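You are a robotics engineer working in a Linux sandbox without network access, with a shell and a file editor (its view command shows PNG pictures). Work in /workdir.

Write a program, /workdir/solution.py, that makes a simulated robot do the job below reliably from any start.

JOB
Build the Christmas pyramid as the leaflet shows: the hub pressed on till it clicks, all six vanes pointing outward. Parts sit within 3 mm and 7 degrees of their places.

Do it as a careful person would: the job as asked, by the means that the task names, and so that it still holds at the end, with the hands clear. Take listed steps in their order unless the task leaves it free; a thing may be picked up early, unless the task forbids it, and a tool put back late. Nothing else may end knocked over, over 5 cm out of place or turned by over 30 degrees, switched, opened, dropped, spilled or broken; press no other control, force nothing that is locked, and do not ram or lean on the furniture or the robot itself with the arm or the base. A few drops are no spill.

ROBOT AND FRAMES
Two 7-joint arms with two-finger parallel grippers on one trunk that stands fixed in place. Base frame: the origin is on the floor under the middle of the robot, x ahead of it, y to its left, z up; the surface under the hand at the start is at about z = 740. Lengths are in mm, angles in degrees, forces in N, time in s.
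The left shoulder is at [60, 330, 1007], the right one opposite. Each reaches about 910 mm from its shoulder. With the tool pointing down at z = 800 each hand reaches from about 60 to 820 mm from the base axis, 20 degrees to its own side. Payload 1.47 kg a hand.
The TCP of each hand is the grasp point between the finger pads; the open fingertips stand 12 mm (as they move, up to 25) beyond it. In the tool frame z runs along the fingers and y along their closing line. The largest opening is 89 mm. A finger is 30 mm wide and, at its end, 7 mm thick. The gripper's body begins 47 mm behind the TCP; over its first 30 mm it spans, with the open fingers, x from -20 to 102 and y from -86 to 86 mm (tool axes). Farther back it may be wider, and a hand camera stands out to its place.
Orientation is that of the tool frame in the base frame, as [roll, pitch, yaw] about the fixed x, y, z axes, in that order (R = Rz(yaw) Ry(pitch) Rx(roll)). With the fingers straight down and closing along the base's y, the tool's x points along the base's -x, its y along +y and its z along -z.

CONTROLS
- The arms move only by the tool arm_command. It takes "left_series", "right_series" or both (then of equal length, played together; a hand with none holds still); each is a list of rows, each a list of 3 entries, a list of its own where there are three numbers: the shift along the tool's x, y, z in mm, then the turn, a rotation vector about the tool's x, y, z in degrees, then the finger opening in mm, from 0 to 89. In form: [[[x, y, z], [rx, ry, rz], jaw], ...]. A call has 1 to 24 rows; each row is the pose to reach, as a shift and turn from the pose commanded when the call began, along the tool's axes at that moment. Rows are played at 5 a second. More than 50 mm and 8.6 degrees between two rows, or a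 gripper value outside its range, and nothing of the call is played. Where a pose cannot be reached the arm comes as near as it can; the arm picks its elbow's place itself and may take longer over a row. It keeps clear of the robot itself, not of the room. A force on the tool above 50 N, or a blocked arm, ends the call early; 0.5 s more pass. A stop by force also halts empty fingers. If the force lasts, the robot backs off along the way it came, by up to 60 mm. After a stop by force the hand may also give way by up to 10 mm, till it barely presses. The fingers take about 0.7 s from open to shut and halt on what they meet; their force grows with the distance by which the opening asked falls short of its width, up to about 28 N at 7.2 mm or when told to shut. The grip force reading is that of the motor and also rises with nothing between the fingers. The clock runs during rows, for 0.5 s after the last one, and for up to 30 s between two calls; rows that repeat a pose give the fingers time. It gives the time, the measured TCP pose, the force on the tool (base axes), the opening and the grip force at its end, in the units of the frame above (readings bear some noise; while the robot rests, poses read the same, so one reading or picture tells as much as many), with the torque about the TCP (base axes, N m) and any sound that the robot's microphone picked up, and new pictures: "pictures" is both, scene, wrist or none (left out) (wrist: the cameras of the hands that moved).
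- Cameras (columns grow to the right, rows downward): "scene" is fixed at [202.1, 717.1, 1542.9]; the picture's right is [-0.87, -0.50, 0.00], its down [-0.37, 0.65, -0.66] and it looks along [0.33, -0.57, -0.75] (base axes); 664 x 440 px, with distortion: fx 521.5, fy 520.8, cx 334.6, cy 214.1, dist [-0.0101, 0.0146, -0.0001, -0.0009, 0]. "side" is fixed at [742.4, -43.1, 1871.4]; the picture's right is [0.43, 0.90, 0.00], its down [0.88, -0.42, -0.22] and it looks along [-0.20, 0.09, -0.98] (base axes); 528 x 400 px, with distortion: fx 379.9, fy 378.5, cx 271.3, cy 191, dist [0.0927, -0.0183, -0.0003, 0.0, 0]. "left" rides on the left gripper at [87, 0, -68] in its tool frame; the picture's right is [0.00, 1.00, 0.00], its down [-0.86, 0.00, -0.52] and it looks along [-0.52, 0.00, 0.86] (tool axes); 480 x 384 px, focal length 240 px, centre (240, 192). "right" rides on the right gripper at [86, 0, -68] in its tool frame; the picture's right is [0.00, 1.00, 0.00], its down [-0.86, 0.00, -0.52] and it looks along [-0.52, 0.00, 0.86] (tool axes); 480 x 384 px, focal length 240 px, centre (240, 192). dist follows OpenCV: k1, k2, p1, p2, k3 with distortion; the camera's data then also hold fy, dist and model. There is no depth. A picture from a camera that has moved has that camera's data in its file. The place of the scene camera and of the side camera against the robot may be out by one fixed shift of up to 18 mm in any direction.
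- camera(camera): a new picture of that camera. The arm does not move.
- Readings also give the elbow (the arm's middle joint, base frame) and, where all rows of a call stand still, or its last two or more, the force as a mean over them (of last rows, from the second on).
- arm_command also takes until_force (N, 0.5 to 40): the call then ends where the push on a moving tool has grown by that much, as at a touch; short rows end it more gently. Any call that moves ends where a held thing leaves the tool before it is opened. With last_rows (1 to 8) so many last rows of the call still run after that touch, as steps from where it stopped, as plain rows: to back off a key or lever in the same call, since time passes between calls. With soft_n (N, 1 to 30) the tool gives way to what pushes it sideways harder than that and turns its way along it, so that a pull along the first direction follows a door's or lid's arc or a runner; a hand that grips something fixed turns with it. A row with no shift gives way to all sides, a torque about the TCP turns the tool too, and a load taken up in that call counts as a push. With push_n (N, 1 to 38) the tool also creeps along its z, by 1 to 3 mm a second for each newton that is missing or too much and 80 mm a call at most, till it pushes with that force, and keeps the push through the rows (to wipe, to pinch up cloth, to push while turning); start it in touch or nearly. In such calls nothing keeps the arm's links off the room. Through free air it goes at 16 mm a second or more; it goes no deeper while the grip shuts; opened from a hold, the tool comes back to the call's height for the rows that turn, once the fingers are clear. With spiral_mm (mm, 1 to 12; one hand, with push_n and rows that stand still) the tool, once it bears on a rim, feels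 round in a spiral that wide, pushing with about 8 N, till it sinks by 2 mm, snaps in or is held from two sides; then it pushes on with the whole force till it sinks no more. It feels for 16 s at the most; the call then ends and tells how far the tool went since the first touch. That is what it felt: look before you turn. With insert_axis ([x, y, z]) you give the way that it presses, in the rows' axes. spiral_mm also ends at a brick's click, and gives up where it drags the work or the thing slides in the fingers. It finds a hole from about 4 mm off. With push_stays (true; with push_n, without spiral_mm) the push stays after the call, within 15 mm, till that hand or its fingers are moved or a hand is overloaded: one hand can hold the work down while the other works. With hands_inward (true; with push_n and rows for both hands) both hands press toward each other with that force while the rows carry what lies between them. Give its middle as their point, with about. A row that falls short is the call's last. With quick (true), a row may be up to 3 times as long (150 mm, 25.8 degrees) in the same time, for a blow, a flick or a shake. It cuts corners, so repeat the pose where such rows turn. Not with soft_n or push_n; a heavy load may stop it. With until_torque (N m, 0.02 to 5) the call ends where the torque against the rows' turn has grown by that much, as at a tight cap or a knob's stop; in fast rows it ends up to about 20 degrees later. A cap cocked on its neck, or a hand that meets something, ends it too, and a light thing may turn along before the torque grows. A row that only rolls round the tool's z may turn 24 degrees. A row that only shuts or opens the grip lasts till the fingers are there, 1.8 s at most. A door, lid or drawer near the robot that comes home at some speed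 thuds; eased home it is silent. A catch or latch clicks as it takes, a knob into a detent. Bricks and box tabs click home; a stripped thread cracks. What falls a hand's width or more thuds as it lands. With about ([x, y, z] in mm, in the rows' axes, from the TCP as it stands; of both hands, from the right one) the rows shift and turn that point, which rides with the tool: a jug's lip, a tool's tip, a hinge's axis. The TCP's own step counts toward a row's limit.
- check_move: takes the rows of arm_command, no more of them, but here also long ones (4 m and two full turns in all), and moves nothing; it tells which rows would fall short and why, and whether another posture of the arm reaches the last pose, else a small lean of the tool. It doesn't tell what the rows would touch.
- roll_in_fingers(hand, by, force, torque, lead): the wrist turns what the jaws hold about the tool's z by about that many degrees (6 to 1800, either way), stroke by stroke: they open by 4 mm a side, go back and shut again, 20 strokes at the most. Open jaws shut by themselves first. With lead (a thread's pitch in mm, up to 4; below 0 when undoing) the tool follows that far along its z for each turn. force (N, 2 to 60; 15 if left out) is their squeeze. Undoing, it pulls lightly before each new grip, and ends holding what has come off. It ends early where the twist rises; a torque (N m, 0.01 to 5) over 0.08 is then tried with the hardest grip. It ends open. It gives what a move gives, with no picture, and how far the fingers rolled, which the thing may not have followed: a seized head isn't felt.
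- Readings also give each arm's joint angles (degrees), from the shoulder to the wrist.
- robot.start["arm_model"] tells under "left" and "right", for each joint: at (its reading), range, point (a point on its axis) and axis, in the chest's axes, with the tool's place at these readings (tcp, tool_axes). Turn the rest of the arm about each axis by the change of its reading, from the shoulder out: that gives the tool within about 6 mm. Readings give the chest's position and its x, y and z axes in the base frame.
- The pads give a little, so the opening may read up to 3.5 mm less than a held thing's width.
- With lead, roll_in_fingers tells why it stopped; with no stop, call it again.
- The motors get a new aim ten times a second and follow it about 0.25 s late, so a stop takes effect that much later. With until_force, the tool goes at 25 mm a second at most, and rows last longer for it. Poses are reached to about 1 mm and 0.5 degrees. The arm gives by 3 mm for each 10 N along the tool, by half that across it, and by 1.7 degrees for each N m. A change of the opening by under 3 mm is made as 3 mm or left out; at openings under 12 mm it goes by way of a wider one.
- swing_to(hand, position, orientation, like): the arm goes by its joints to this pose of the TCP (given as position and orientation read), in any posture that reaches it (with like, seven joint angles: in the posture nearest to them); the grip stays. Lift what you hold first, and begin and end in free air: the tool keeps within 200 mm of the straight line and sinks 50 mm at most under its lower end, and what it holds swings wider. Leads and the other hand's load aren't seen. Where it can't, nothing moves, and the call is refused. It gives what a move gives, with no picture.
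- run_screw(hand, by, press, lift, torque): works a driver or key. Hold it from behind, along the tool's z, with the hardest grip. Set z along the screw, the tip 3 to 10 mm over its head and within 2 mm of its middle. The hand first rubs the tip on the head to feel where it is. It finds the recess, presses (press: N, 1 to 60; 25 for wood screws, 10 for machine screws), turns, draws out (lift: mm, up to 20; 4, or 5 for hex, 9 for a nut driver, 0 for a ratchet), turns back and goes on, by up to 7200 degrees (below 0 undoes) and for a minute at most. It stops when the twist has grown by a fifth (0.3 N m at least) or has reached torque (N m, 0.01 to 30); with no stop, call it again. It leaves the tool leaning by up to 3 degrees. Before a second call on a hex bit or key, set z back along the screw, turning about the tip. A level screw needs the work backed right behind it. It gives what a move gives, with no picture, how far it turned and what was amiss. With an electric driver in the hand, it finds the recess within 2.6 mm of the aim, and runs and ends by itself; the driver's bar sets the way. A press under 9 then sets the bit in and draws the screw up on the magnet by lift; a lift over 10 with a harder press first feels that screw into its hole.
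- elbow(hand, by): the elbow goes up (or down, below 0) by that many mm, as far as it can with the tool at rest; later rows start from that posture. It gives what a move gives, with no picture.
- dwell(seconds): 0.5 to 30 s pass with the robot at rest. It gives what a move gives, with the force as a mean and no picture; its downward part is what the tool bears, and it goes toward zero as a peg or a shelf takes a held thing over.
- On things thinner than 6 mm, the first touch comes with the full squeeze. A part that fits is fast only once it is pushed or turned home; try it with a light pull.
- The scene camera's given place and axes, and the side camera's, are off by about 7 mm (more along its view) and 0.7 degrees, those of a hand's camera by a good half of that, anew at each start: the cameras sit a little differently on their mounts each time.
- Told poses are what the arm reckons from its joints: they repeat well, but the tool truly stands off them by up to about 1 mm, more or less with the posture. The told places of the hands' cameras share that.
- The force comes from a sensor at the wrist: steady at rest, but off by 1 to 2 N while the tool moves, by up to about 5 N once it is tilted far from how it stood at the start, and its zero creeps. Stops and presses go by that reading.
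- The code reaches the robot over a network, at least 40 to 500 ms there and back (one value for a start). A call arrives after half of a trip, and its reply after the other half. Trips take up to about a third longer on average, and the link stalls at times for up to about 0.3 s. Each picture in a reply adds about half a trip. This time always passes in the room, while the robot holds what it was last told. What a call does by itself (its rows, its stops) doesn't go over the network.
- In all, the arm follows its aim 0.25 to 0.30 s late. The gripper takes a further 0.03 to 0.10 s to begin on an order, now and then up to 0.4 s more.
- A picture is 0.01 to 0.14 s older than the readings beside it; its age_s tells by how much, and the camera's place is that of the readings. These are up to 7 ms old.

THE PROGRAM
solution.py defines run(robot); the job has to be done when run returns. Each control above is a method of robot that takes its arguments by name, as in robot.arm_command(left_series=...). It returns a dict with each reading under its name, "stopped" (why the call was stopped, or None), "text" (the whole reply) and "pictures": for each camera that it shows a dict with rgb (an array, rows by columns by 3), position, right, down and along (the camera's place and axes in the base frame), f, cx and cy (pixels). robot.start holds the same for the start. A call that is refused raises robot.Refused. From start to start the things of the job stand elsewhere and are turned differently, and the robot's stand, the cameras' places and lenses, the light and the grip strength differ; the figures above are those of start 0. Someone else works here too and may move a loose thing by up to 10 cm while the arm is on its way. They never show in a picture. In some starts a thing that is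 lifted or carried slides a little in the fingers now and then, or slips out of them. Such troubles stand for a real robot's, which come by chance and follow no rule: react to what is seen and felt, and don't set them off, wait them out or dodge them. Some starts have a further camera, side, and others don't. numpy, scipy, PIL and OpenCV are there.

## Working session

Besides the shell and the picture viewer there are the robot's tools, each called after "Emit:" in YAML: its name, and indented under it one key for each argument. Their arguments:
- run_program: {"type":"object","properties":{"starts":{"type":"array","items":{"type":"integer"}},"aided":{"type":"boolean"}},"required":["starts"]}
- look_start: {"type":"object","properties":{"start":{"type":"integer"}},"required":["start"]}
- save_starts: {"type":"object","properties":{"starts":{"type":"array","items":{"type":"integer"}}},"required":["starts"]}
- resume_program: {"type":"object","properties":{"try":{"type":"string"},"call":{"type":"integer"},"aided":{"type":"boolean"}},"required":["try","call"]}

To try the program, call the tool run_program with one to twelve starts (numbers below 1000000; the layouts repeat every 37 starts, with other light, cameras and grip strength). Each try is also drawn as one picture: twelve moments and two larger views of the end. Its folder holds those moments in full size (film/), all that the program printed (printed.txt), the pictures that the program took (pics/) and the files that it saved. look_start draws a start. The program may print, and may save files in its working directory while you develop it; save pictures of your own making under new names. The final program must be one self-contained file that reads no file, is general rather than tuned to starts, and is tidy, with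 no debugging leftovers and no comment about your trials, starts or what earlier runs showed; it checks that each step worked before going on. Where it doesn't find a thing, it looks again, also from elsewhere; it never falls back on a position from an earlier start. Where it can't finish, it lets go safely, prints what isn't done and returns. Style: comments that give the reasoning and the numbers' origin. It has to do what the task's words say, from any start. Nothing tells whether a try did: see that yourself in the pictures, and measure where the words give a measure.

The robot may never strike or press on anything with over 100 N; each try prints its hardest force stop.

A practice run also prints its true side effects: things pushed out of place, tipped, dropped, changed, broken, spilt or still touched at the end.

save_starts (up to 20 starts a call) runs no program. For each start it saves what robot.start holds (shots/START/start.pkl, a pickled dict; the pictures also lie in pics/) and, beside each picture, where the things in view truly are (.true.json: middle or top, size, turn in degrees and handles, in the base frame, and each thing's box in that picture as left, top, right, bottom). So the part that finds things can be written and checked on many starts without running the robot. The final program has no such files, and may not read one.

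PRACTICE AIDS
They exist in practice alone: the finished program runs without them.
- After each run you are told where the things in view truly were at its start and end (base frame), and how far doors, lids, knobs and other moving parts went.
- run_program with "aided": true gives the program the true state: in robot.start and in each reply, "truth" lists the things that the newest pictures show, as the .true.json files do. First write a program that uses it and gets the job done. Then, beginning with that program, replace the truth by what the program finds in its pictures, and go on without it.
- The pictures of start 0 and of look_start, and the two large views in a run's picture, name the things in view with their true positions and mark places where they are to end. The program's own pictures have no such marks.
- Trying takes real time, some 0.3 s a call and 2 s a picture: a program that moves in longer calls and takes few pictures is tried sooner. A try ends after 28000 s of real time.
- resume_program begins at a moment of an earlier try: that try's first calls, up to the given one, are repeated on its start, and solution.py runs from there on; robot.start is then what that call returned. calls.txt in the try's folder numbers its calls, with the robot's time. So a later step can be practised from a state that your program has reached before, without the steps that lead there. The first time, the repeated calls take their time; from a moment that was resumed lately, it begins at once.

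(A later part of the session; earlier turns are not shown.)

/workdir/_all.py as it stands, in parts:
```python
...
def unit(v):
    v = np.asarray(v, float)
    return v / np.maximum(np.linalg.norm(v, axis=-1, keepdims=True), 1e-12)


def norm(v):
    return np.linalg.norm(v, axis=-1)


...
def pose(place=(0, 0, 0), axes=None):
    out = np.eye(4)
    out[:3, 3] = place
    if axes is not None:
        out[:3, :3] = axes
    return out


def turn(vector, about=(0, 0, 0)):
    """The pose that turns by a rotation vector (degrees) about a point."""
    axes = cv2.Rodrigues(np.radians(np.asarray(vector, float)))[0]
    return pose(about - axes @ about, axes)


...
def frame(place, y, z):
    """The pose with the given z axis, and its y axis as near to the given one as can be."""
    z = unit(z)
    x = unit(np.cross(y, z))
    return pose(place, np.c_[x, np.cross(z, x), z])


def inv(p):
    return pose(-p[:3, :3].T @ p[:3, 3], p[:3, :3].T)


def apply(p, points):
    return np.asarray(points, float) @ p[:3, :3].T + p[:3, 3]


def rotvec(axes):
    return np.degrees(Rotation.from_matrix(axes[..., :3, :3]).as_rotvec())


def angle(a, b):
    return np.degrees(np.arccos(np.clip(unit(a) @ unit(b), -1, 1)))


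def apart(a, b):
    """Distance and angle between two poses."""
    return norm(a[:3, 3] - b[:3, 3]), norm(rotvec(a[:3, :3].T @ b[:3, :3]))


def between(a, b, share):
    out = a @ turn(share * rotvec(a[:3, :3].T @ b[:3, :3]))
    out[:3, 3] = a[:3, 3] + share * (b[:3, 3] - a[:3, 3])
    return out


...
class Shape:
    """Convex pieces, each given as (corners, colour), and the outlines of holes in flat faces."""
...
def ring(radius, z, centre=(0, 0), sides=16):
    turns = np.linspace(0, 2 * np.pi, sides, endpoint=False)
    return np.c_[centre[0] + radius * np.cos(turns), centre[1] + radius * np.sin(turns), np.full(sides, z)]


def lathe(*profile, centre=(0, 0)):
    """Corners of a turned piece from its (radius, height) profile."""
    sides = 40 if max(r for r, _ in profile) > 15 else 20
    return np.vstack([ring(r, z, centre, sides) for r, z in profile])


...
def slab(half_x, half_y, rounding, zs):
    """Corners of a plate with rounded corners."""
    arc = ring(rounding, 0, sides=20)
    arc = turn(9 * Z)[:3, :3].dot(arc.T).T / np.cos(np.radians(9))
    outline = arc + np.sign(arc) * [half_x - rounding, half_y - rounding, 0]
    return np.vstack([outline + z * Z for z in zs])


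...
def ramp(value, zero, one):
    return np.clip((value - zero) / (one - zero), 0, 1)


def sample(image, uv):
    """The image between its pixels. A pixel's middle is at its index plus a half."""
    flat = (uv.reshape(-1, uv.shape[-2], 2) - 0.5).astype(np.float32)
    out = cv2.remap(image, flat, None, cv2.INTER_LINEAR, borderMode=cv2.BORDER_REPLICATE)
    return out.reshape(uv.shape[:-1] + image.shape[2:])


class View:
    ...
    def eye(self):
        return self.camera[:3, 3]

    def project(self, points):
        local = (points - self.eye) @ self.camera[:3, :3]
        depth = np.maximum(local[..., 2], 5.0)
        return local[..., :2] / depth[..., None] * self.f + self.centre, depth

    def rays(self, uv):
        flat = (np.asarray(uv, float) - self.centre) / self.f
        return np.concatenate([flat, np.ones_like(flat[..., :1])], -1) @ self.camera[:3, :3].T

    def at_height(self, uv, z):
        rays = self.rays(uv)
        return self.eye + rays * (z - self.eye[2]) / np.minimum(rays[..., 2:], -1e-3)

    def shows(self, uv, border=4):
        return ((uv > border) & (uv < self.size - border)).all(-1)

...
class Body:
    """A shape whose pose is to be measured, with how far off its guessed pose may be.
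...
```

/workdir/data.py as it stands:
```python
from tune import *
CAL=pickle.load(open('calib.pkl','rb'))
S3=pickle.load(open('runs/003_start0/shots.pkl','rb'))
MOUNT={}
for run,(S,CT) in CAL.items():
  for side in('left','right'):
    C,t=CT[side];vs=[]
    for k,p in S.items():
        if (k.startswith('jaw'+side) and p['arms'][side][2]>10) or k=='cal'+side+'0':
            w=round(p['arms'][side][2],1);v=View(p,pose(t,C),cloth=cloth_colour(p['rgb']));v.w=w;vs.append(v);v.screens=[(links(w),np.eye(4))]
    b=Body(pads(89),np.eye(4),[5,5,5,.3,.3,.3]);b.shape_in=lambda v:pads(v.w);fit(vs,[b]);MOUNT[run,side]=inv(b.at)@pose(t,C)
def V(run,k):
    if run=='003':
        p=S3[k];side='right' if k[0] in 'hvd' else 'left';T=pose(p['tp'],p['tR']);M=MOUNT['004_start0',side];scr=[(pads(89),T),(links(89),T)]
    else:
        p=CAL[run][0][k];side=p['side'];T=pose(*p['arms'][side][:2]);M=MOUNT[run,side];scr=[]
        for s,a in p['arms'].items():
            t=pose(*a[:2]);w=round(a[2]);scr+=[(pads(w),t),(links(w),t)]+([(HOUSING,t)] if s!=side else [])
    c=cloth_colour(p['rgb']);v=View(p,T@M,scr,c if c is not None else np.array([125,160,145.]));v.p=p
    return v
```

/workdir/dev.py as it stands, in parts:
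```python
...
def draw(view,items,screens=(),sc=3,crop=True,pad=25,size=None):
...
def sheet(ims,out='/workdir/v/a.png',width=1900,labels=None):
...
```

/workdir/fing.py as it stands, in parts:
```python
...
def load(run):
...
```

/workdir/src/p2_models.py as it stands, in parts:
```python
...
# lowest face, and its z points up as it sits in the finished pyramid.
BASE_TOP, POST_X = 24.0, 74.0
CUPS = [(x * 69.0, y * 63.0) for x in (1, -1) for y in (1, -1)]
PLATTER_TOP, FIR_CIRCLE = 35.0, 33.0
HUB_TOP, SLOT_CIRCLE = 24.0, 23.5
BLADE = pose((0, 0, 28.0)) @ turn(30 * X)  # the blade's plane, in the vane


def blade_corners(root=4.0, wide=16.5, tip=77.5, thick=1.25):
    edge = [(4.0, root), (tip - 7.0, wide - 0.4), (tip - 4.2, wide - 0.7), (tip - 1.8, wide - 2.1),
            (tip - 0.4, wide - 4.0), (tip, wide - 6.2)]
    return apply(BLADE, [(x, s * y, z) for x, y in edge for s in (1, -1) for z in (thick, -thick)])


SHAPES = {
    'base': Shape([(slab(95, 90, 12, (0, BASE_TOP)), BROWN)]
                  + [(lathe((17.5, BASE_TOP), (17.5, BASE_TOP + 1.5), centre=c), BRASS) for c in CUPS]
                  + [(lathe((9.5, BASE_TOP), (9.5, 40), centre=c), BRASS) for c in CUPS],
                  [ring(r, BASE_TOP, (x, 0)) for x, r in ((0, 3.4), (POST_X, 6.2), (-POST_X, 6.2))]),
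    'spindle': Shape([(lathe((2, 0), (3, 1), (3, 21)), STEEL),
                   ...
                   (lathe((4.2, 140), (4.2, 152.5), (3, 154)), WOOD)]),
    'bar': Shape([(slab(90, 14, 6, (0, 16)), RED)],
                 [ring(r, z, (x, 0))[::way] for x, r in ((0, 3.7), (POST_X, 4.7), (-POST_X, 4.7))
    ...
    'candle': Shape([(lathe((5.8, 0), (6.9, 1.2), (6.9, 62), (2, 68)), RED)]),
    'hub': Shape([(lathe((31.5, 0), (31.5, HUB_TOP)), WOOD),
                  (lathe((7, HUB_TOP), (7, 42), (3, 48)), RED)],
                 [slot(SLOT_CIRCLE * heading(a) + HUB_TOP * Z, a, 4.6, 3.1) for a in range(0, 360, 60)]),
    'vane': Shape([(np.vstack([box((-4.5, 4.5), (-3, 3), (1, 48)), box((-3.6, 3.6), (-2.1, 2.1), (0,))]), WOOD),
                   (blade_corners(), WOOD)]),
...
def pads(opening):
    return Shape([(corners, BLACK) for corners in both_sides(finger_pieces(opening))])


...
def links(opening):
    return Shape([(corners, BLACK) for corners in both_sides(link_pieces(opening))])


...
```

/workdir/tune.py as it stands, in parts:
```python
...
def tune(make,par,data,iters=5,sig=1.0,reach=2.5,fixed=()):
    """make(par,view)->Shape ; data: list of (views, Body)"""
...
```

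View /workdir/v/a.png

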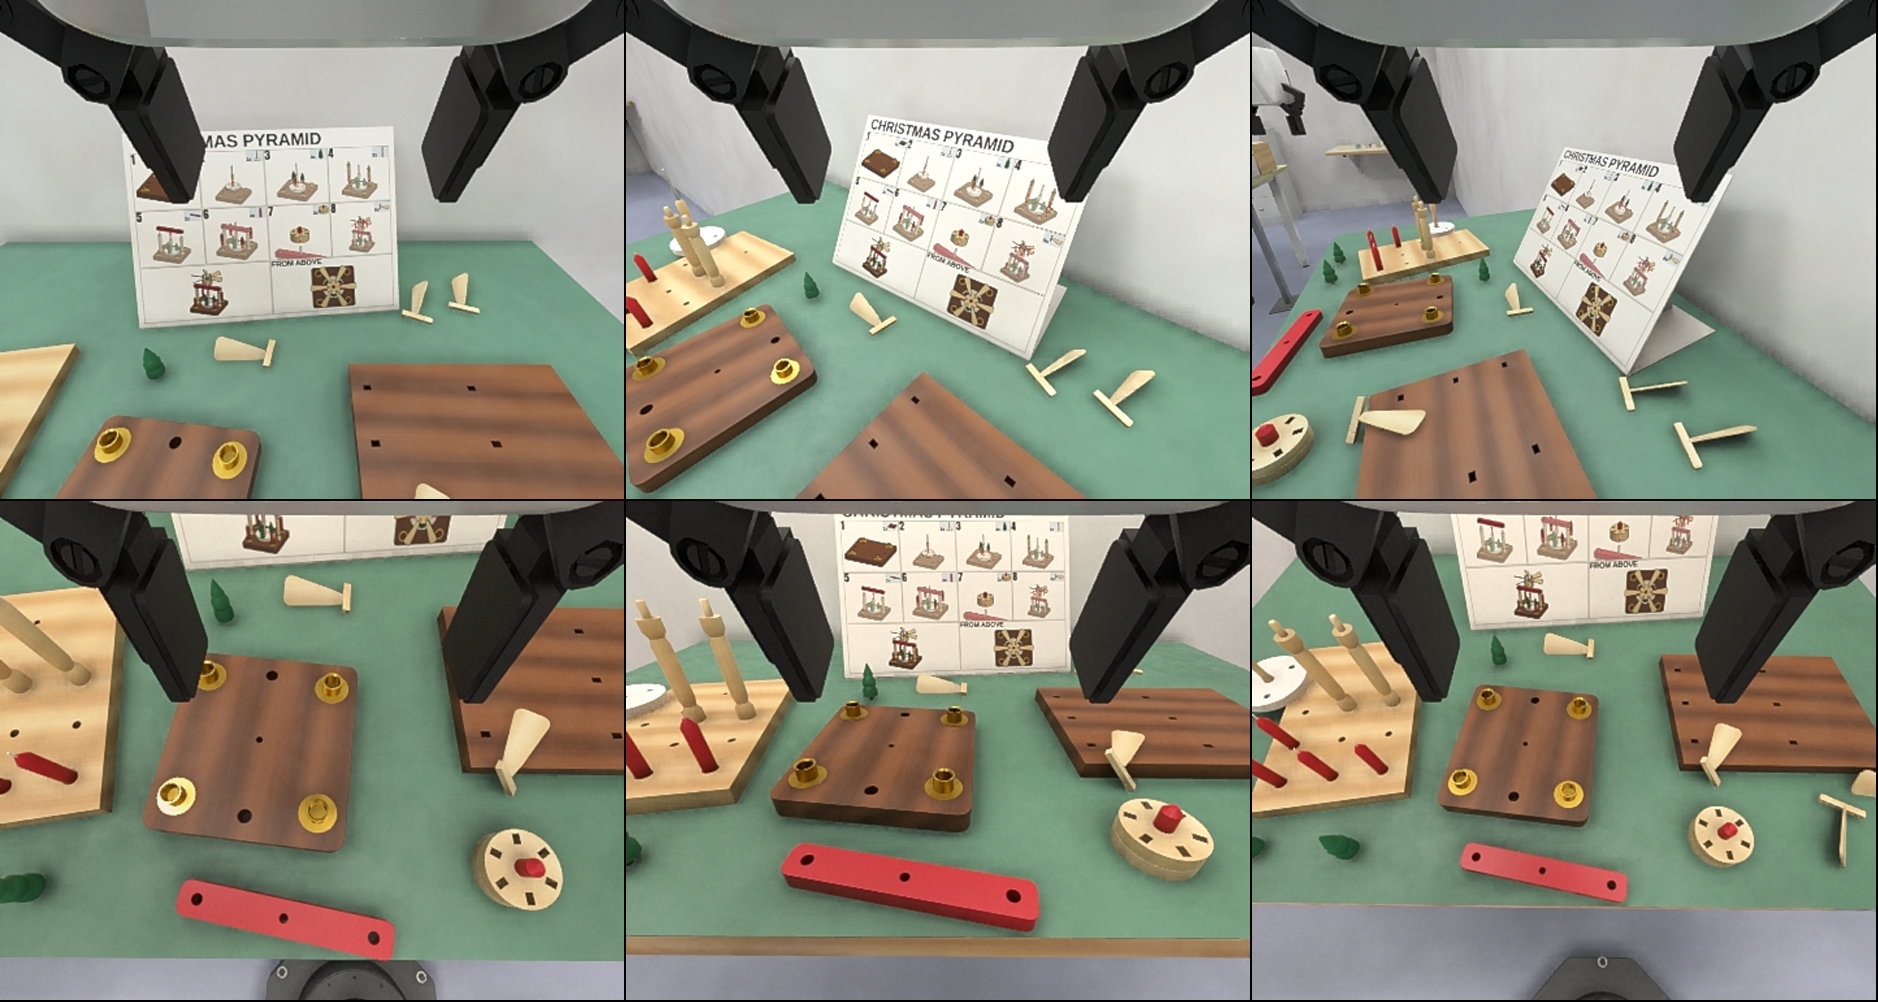

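```bash
cd /workdir; python - <<'E'
import re
s=open('src/p2_models.py').read()
s=s.replace("BLADE = pose((0, 0, 28.0)) @ turn(30 * X)","BLADE = pose((0, 0, 28.0)) @ turn(35 * X)")
old=s[s.index("def blade_corners"):s.index("SHAPES = {")]
new='''def blade_corners():
    edge = [(4.0, 6.0)] + [(70 + 8 * np.sin(a), 8.9 + 8 * np.cos(a)) for a in np.radians([-9, 15, 40, 65, 90])]
    return apply(BLADE, [(x, side * y, z) for x, y in edge for side in (1, -1) for z in (1.2, -1.2)])


'''
s=s.replace(old,new)
s=s.replace("box((-4.5, 4.5), (-3, 3), (1, 48)), box((-3.6, 3.6), (-2.1, 2.1), (0,))","box((-4.4, 4.4), (-2.9, 2.9), (1.5, 48)), box((-3.6, 3.6), (-2.1, 2.1), (0,))")
s=s.replace("lathe((31.5, 0), (31.5, HUB_TOP))","lathe((31.9, 0), (31.9, HUB_TOP))").replace("lathe((7, HUB_TOP), (7, 42), (3, 48))","lathe((7.3, HUB_TOP), (7.3, 40), (2, 46))")
s=s.replace("slab(90, 14, 6, (0, 16))","slab(90, 14, 7.8, (0, 16))").replace("x * 69.0, y * 63.0","x * 64.0, y * 63.0")
open('src/p2_models.py','w').write(s)
E
cat > t2.py <<'E'
from data import *
ims=[]
def go(name,make,par,data,**kw):
    for vs,b in data: b.slack=.4
    par=tune(make,par,data,**kw)
    for vs,b in data: print('  ',name,b.at[:3,3],rotvec(b.at),round(b.support,2))
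    vs,b=data[0]
    for v in vs[:4]: ims.append(draw(v,[(make(par,v),b.at)],size=460,pad=8))
def mkb(q,v):
    h=q['h'];C=[(x*q['cx'],y*q['cy']) for x in(1,-1) for y in(1,-1)]
    return Shape([(slab(q['x'],q['y'],q['r'],(0,h)),BROWN)]+[(lathe((q['fr'],h),(q['fr'],h+q['fh']),centre=c),BRASS) for c in C]+[(lathe((q['tr'],h),(q['tr'],q['th']),centre=c),BRASS) for c in C],[ring(r,h,(x,0)) for x,r in((0,q['h0']),(q['px'],q['h1']),(-q['px'],q['h1']))])
def cals(r): return [V(r,k) for k in CAL[r][0] if k.startswith('cal')]
data=[([V('003',k) for k in('base','base2','bar','fir')]+cals('004_start0'),Body(SHAPES['base'],pose((608,77,740))@turn(-94*Z),[3,3,.3,.1,.1,2]))]+[(cals(r),Body(SHAPES['base'],pose((485,157,740))@turn(-7*Z),[3,3,.3,.1,.1,2])) for r in('005_start46','005_start9')]
go('base',mkb,dict(h=23,cx=64,cy=63,x=95,y=90,r=12,fr=17,fh=1.5,tr=9.3,th=39,h0=3.3,h1=6.2,px=74),data,iters=5,sig=2)
sheet(ims)
E
time python t2.py
```

```text
mad 0.321 h=21.87±0.05 cx=64.36±0.03 cy=64.38±0.03 x=95.15±0.04 y=90.15±0.04 r=12.00±0.06 fr=16.86±0.01 fh=2.83±0.04 tr=9.85±0.03 th=37.87±0.07 h0=3.16±0.02 h1=6.30±0.01 px=74.30±0.03
   base [607.87  77.11 740.56] [ -0.17   0.14 -93.84] 0.91
   base [484.81 156.92 740.47] [-0.09  0.2  -6.55] 0.96
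   base [485.04 156.77 740.75] [-0.06  0.12 -6.56] 0.95
real	0m24.879s
user	0m46.241s
sys	0m0.877s
```

View /workdir/v/a.png

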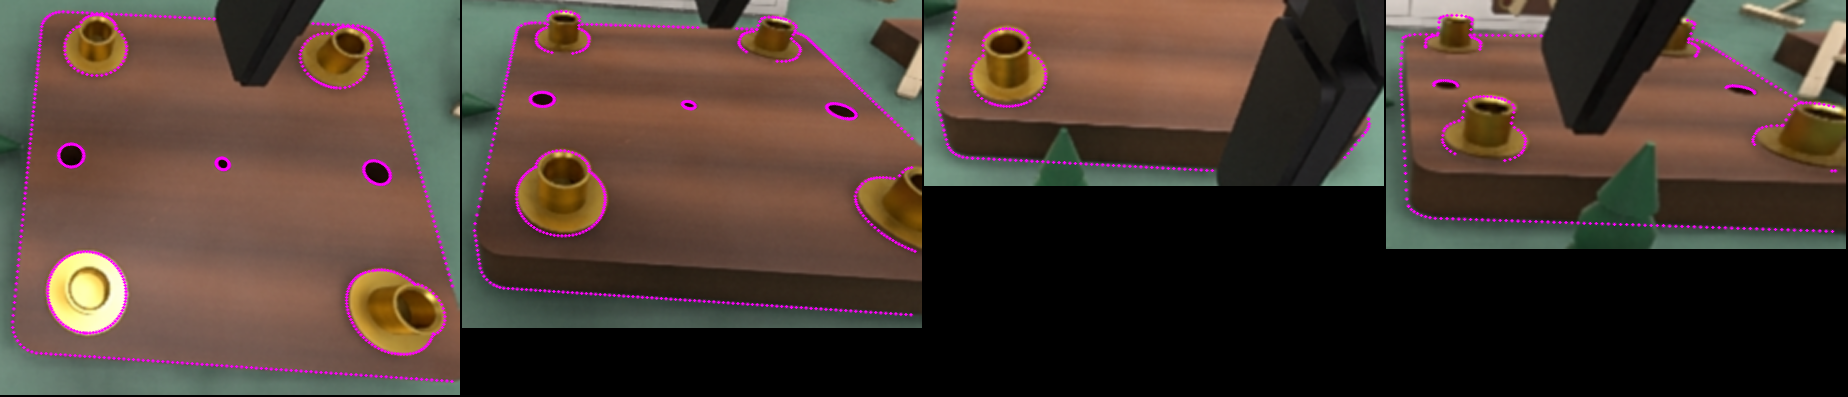

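```bash
cd /workdir; python - <<'E'
s=open('src/p2_models.py').read()
s=s.replace("BASE_TOP, POST_X = 24.0, 74.0","BASE_TOP, POST_X = 22.5, 74.0").replace("x * 64.0, y * 63.0","x * 64.0, y * 64.0")
s=s.replace("lathe((17.5, BASE_TOP), (17.5, BASE_TOP + 1.5), centre=c)","lathe((16.9, BASE_TOP), (16.9, BASE_TOP + 2.5), centre=c)").replace("lathe((9.5, BASE_TOP), (9.5, 40), centre=c)","lathe((9.8, BASE_TOP), (9.8, 38.7), centre=c)").replace("((0, 3.4), (POST_X, 6.2), (-POST_X, 6.2))","((0, 3.2), (POST_X, 6.3), (-POST_X, 6.3))")
open('src/p2_models.py','w').write(s)
E
cat > src/p4_arm.py <<'E'

# ---------------------------------------------------------------------------------------------
# Arms
# ---------------------------------------------------------------------------------------------

OPEN = 89.0  # the fingers' widest opening
# The hand camera's place as the task gives it. Each camera's true place is measured at the start.
MOUNT = frame((87, 0, -68), (-0.856, 0, -0.517), (-0.517, 0, 0.856))


def dot(a, b):
    return (a * b).sum(-1)


def wrap(degrees):
    return (degrees + 180) % 360 - 180


class Chain:
    """One arm's kinematics in the base frame. Each of its axes is square to the next."""

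    def __init__(self, start, side):
        model = start['arm_model'][side]
        moved = pose(start['chest position'], np.transpose(start['chest axes']))
        self.axes, self.points = np.zeros((2, 7, 3))
        for j, (reading, axis, point) in enumerate(zip(model['at'], unit(model['axis']), np.array(model['point']))):
            self.axes[j], self.points[j] = moved[:3, :3] @ axis, apply(moved, point)
            moved = moved @ turn(-reading * axis, point)
        self.tool = moved @ pose(model['tcp'], np.transpose(model['tool_axes']))
        self.shoulder = self.points[0]
        # A margin of 10 degrees leaves room for the robot's own choice of elbow during rows. The
        # tighter bounds on the elbow and the wrist keep the arm from folding onto itself.
        self.low, self.high = (np.array(model['range']) + [10, -10]).T
        self.low[[3, 5]], self.high[5] = (22, -70), 135
        self.zero = self.angles(self.axes)

    def angles(self, axes):
        """Each of the first six joints' angles, as the turn from the axis before to the axis after."""
        before = np.concatenate([np.broadcast_to(self.axes[1], axes[..., :1, :].shape), axes[..., :5, :]], -2)
        after = axes[..., 1:, :]
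        return np.degrees(np.arctan2(dot(np.cross(before, after), axes[..., :6, :]), dot(before, after)))

    def forward(self, joints):
        """The tool's poses, and the points on the joints' axes, for rows of joint angles."""
        moved, points = np.tile(np.eye(4), (len(joints), 1, 1)), []
        for axis, point, degrees in zip(self.axes, self.points, np.transpose(joints)):
            points.append(moved[:, :3, :3] @ point + moved[:, :3, 3])
            step = np.tile(np.eye(4), (len(joints), 1, 1))
            step[:, :3, :3] = Rotation.from_rotvec(np.outer(degrees, axis), degrees=True).as_matrix()
            step[:, :3, 3] = point - step[:, :3, :3] @ point
            moved = moved @ step
        return moved @ self.tool, np.stack(points, 1)

    def postures(self, tools):
        """All postures for the tool poses: whose each is, its joint angles, and how awkward it is.

        With the last joint's angle chosen, the wrist's place and axis are known. The distance from
        the shoulder gives the elbow's angle, and the arm's plane follows since the forearm is square
        to the wrist's axis. Vectors in the arm's plane are written as complex numbers.
        """
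        last = np.arange(self.low[6], self.high[6] + 1, 5.0)
        back = np.array([inv(self.tool) @ turn(-a * self.axes[6], self.points[6]) for a in last])
        line = (tools[:, None, :3] @ (back @ np.r_[self.points[5], 1])[..., None])[..., 0] - self.shoulder
        wrist = (tools[:, None, :3, :3] @ (back[:, :3, :3] @ self.axes[5])[..., None])[..., 0]
        plane = self.axes[2] + 1j * np.cross(self.axes[3], self.axes[2])
        upper, fore = (self.points[3] - self.shoulder) @ plane, (self.points[5] - self.points[3]) @ plane
        # The last 8 mm of the reach are left unused: there the elbow is nearly straight.
        spare = abs(upper) + abs(fore) - 8 - norm(line)
        owner, which = np.nonzero((spare > 0) & (norm(line) > 150))
        line, wrist, spare = line[owner, which], wrist[owner, which], spare[owner, which]
        bend = np.arccos((dot(line, line) - abs(upper) ** 2 - abs(fore) ** 2) / (2 * abs(upper * fore)))
        elbow = np.exp(1j * (np.angle(upper / fore) - bend))
        pointing = np.exp(-1j * np.angle(upper + fore * elbow))
        third, fifth = pointing, (self.axes[4] @ plane) * elbow * pointing
        line = unit(line)
        across = wrist - dot(wrist, line)[:, None] * line
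        cosine = -fifth.real / fifth.imag * dot(wrist, line) / np.maximum(norm(across), 1e-9)
        found = []
        keep = np.flatnonzero(np.abs(cosine) < 1)
        line, across, cosine = line[keep], unit(across[keep]), cosine[keep, None]
        for way in (1, -1):
            side = cosine * across + way * np.sqrt(1 - cosine ** 2) * np.cross(line, across)
            upper_axis, fore_axis, arm = (c.real[:, None] * line + c.imag[:, None] * side
                                          for c in (third[keep], fifth[keep], upper * pointing[keep]))
            # The elbow belongs above the line from the shoulder to the wrist.
            raised = dot(unit(arm - dot(arm, line)[:, None] * line), unit(Z - line[:, 2:] * line))
            for flip in (1, -1):
                axes = np.stack([np.broadcast_to(self.axes[0], line.shape),
                                 flip * unit(np.cross(self.axes[0], upper_axis)), upper_axis, np.cross(line, side),
                                 fore_axis, wrist[keep], tools[owner[keep], :3, :3] @ (self.axes[6] @ self.tool[:3, :3])], 1)
                joints = np.c_[wrap(self.angles(axes) - self.zero), last[which[keep]]]
                margin = np.minimum(joints - self.low, self.high - joints).min(1)
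                awkward = (3 * (1 - raised) + (joints[:, 2] / 110) ** 2 + (joints[:, 4] / 130) ** 2
                           + ramp(margin, 25, 0) ** 2 + 1.5 * ramp(spare[keep], 40, 0) ** 2)
                good = (margin >= 0) & (raised > 0.1)
                found.append((owner[keep][good], joints[good], awkward[good]))
        return map(np.concatenate, zip(*found))

    def solve(self, tools, like, effort=1.0):
        """For each pose the best posture and its cost, which is infinite where there is none.

        Turning a joint 200 degrees away from `like` costs `effort`.
        """
        tools = np.reshape(tools, (-1, 4, 4))
        like = np.broadcast_to(like, (len(tools), 7))
        best, costs = np.array(like), np.full(len(tools), np.inf)
        for first in range(0, len(tools), 500):
            owner, joints, cost = self.postures(tools[first:first + 500])
            owner = owner + first
            cost = cost + effort * norm(joints - like[owner]) / 200
            order = np.lexsort((cost, owner))
            order = order[np.unique(owner[order], return_index=True)[1]]
            best[owner[order]], costs[owner[order]] = joints[order], cost[order]
        return best, costs

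    def balls(self, joints):
        """Balls (x, y, z, radius) that enclose the links; the last six enclose the gripper."""
        tools, points = self.forward(np.reshape(joints, (-1, 7)))
        shoulder, elbow, wrist = points[:, 0], points[:, 3], points[:, 5]
        balls = [(shoulder + share * (elbow - shoulder), 70) for share in (0.35, 0.7, 1)]
        balls += [(elbow + share * (wrist - elbow), 66) for share in (0.2, 0.4, 0.6, 0.8, 1)]
        balls += [(tools[:, :3] @ (*place, 1), radius) for place, radius in (
            ((0, 0, -255), 52), ((0, 0, -205), 48),
            ((0, 0, -160), 52), ((-8, 0, -105), 60), ((0, 42, -50), 48), ((0, -42, -50), 48), ((0, 0, -5), 50),
            ((90, 0, -84), 30))]
        return np.stack([np.c_[centre, np.full(len(centre), radius)] for centre, radius in balls], 1)


class Mishap(Exception):
    """A step did not go as planned; the job goes on from whatever is then seen."""


class Arm:
    """One arm: its latest readings, its moves, and what it holds."""

    def __init__(self, robot, side):
        self.robot, self.side = robot, side
        self.chain = Chain(robot.start, side)
        self.mount, self.jaw = MOUNT, OPEN
        self.held, self.in_hand = None, None  # the thing, and its pose in the tool
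        self.read(robot.start)

    def read(self, reply):
        side = self.side
        self.at = pose(reply[f'{side}_position'],
                       Rotation.from_euler('xyz', reply[f'{side}_orientation'], degrees=True).as_matrix())
        self.joints = np.array(reply[f'{side}_joint angles'])
        self.width = reply[f'{side}_width']
        self.force = np.array(reply.get(f'{side}_mean force', reply[f'{side}_force']))
        self.stopped, self.text = reply['stopped'], reply['text']
        if self.held:
            self.held.at = self.at @ self.in_hand

    def rows(self, poses, **options):
        """Plays the poses as rows. They count from the measured pose, so a steady lag cancels."""
        steps = [inv(self.at) @ at for at in poses]
        series = [[step[:3, 3].tolist(), rotvec(step).tolist(), float(self.jaw)] for step in steps]
        self.read(self.robot.arm_command(**{f'{self.side}_series': series}, pictures='none', **options))

    def move(self, *goals, step=25.0, rest=1, **options):
        """Moves along straight lines through the goals, `step` mm a row; a stop ends the move."""
        poses, last = [], self.at
        for goal in goals:
            distance, degrees = apart(last, goal)
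            count = int(max(distance / step, degrees / 7)) + 1
            poses += [between(last, goal, (k + 1) / count) for k in range(count)]
            last = goal
        poses += [last] * rest
        for part in np.array_split(poses, (len(poses) + 23) // 24):
            self.rows(part, **options)
            if self.stopped:
                return

    def shift(self, by, **options):
        self.move(pose(by) @ self.at, **options)

    def set_jaw(self, opening):
        self.jaw = opening
        self.rows([self.at] * 2)

    def swing(self, joints, goal=None):
        goal = self.chain.forward([joints])[0][0] if goal is None else goal
        self.read(self.robot.swing_to(
            hand=self.side, position=goal[:3, 3].tolist(), like=np.asarray(joints).tolist(),
            orientation=Rotation.from_matrix(goal[:3, :3]).as_euler('xyz', degrees=True).tolist()))

    def screens(self):
        opening = round(self.width)
        return [(shape, self.at) for shape in (pads(opening), links(opening))]

E
cat > t3.py <<'E'
from dev import *
st=pickle.load(open('shots/0/start.pkl','rb'))
rng=np.random.default_rng(0)
for side in('left','right'):
    c=Chain(st,side);print(c.axes,c.points,c.tool,c.zero)
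    T=c.forward([st[side+'_joint angles']])[0][0];print(T)
    q=rng.uniform([-60,-40,-40,40,-60,0,-160],[60,60,40,140,60,120,160],(1000,7));T=c.forward(q)[0]
    t=time.time();s,cost=c.solve(T,q,50);print(time.time()-t,np.isfinite(cost).mean())
    ok=np.isfinite(cost);T2=c.forward(s)[0];print(np.abs(T2-T)[ok][:,:3,3].max(),np.abs(T2-T)[ok][:,:3,:3].max(),np.percentile(np.abs(s-q).max(1)[ok],[50,90,99]))
E
python t3.py
```

```text
[[ 0.  0. -1.]
 [ 0.  1.  0.]
 [ 0.  0. -1.]
 [ 0.  1.  0.]
 [-0.  0. -1.]
 [ 0.  1. -0.]
 [ 0. -0. -1.]] [[  59.97  329.89 1007.1 ]
 [  59.97  329.89 1007.1 ]
 [  59.99  329.91 1300.1 ]
 [ 112.44  329.9  1300.09]
 [  34.91  329.88 1642.56]
 [  34.91  329.88 1642.56]
 [ -41.07  329.95 1739.57]] [[  -1.     -0.     -0.    -41.  ]
 [   0.     -1.      0.    329.99]
 [  -0.      0.      1.   1889.37]
 [   0.      0.      0.      1.  ]] [ 0. -0. -0.  0.  0. -0.]
[[  -1.      0.      0.    461.69]
 [   0.      1.     -0.    214.49]
 [  -0.     -0.     -1.   1065.06]
 [   0.      0.      0.      1.  ]]
0.09891033172607422 0.0Traceback (most recent call last):
  File "/workdir/t3.py", line 9, in <module>
    ok=np.isfinite(cost);T2=c.forward(s)[0];print(np.abs(T2-T)[ok][:,:3,3].max(),np.abs(T2-T)[ok][:,:3,:3].max(),np.percentile(np.abs(s-q).max(1)[ok],[50,90,99]))
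                                                  ~~~~~~~~~~~~~~~~~~~~~~~~~~~~^^
    return umr_maximum(a, axis, None, out, keepdims, initial, where)
ValueError: zero-size array to reduction operation maximum which has no identity
```

```bash
cd /workdir; sed -i 's|np.angle(upper / fore) - bend|np.angle(upper / fore) + bend|; s|self.low\[\[3, 5\]\], self.high\[5\] = (22, -70), 135|self.low[5], self.high[[3, 5]] = -70, (160, 140)|' src/p4_arm.py; python t3.py | tail -32
```

```text
 [ -41.07  329.95 1739.57]] [[  -1.     -0.     -0.    -41.  ]
 [   0.     -1.      0.    329.99]
 [  -0.      0.      1.   1889.37]
 [   0.      0.      0.      1.  ]] [ 0. -0. -0.  0.  0. -0.]
[[  -1.      0.      0.    461.69]
 [   0.      1.     -0.    214.49]
 [  -0.     -0.     -1.   1065.06]
 [   0.      0.      0.      1.  ]]
0.16938042640686035 0.995
0.07723055130736611 6.021438137457369e-05 [  4.06  22.96 105.04]
[[ 0.  0.  1.]
 [ 0.  1.  0.]
 [ 0. -0.  1.]
 [ 0.  1. -0.]
 [ 0.  0.  1.]
 [ 0.  1. -0.]
 [ 0.  0.  1.]] [[  59.83 -330.11 1007.1 ]
 [  59.83 -330.11 1007.1 ]
 [  59.84 -330.15 1300.15]
 [ 112.33 -330.08 1300.07]
 [  34.8  -330.05 1642.57]
 [  34.8  -330.05 1642.57]
 [ -41.2  -330.11 1739.64]] [[  -1.     -0.      0.    -41.23]
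 [   0.     -1.      0.   -330.16]
 [   0.      0.      1.   1889.44]
 [   0.      0.      0.      1.  ]] [ 0.    0.01 -0.   -0.   -0.   -0.  ]
[[  -1.     -0.     -0.    374.59]
 [  -0.      1.     -0.   -113.29]
 [   0.     -0.     -1.   1069.87]
 [   0.      0.      0.      1.  ]]
0.14316773414611816 0.995
0.1288702930872887 4.9118295532404876e-05 [ 4.16 20.22 91.09]
```

```bash
cd /workdir; cat > t2.py <<'E'
from data import *
vs=[V('005_start9',k) for k in('leaf0','leaf1','leaf2','calleft0','calleft1','calleft10')]
def px(i,x,y): return np.array([480-(x-626*(i%3))/1.3,384-(y-501*(i//3))/1.3])
def tri(*obs):
    A=np.zeros((3,3));b=np.zeros(3)
    for i,x,y in obs:
        d=unit(vs[i].rays(px(i,x,y)));M=np.eye(3)-np.outer(d,d);A+=M;b+=M@vs[i].eye
    return np.linalg.solve(A,b)
BL=tri((0,139,327),(1,833,263),(2,1513,259));BR=tri((0,399,309),(1,1031,357),(2,1629,373));TL=tri((0,121,129),(1,869,115),(2,1565,148));TR=tri((0,393,127),(2,1730,175))
print(BL,BR,TL,TR,norm(BL-BR),norm(TL-BL),vs[2].at_height(px(2,1713,330),740))
# mosaics
def mosaic(vs,z,x0=200,x1=1050,y0=-700,y1=700,s=1.):
    gx,gy=np.meshgrid(np.arange(x1,x0,-s),np.arange(y1,y0,-s),indexing='ij');P=np.stack([gx,gy,np.full(gx.shape,z)],-1)
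    best=np.zeros(gx.shape);out=np.zeros(gx.shape+(3,),np.uint8)
    for v in vs:
        uv,d=v.project(P);c=sample(v.rgb,uv);q=v.shows(uv)*(d>30)*(uv[...,1]<215)*(v.eye[2]-z)/norm(P-v.eye)**2
        m=q>best;out[m]=c[m];best[m]=q[m]
    return out[...,::-1].copy()
a=mosaic([V('005_start9',k) for k in CAL['005_start9'][0] if k[:3] in('cal','lea') or k.startswith('jaw') and k.endswith('89')],760)
b=mosaic([V('003',k) for k in S3],760)
sheet([a,b],width=1500)
E
python t2.py
```

```text
[734.39 270.9  748.59] [ 778.07 -145.38  746.56] [ 884.75  286.43 1005.61] [ 920.12 -129.78 1005.32] 418.5774448258085 298.17985157768686 [ 968.48 -121.41  740.  ]
```

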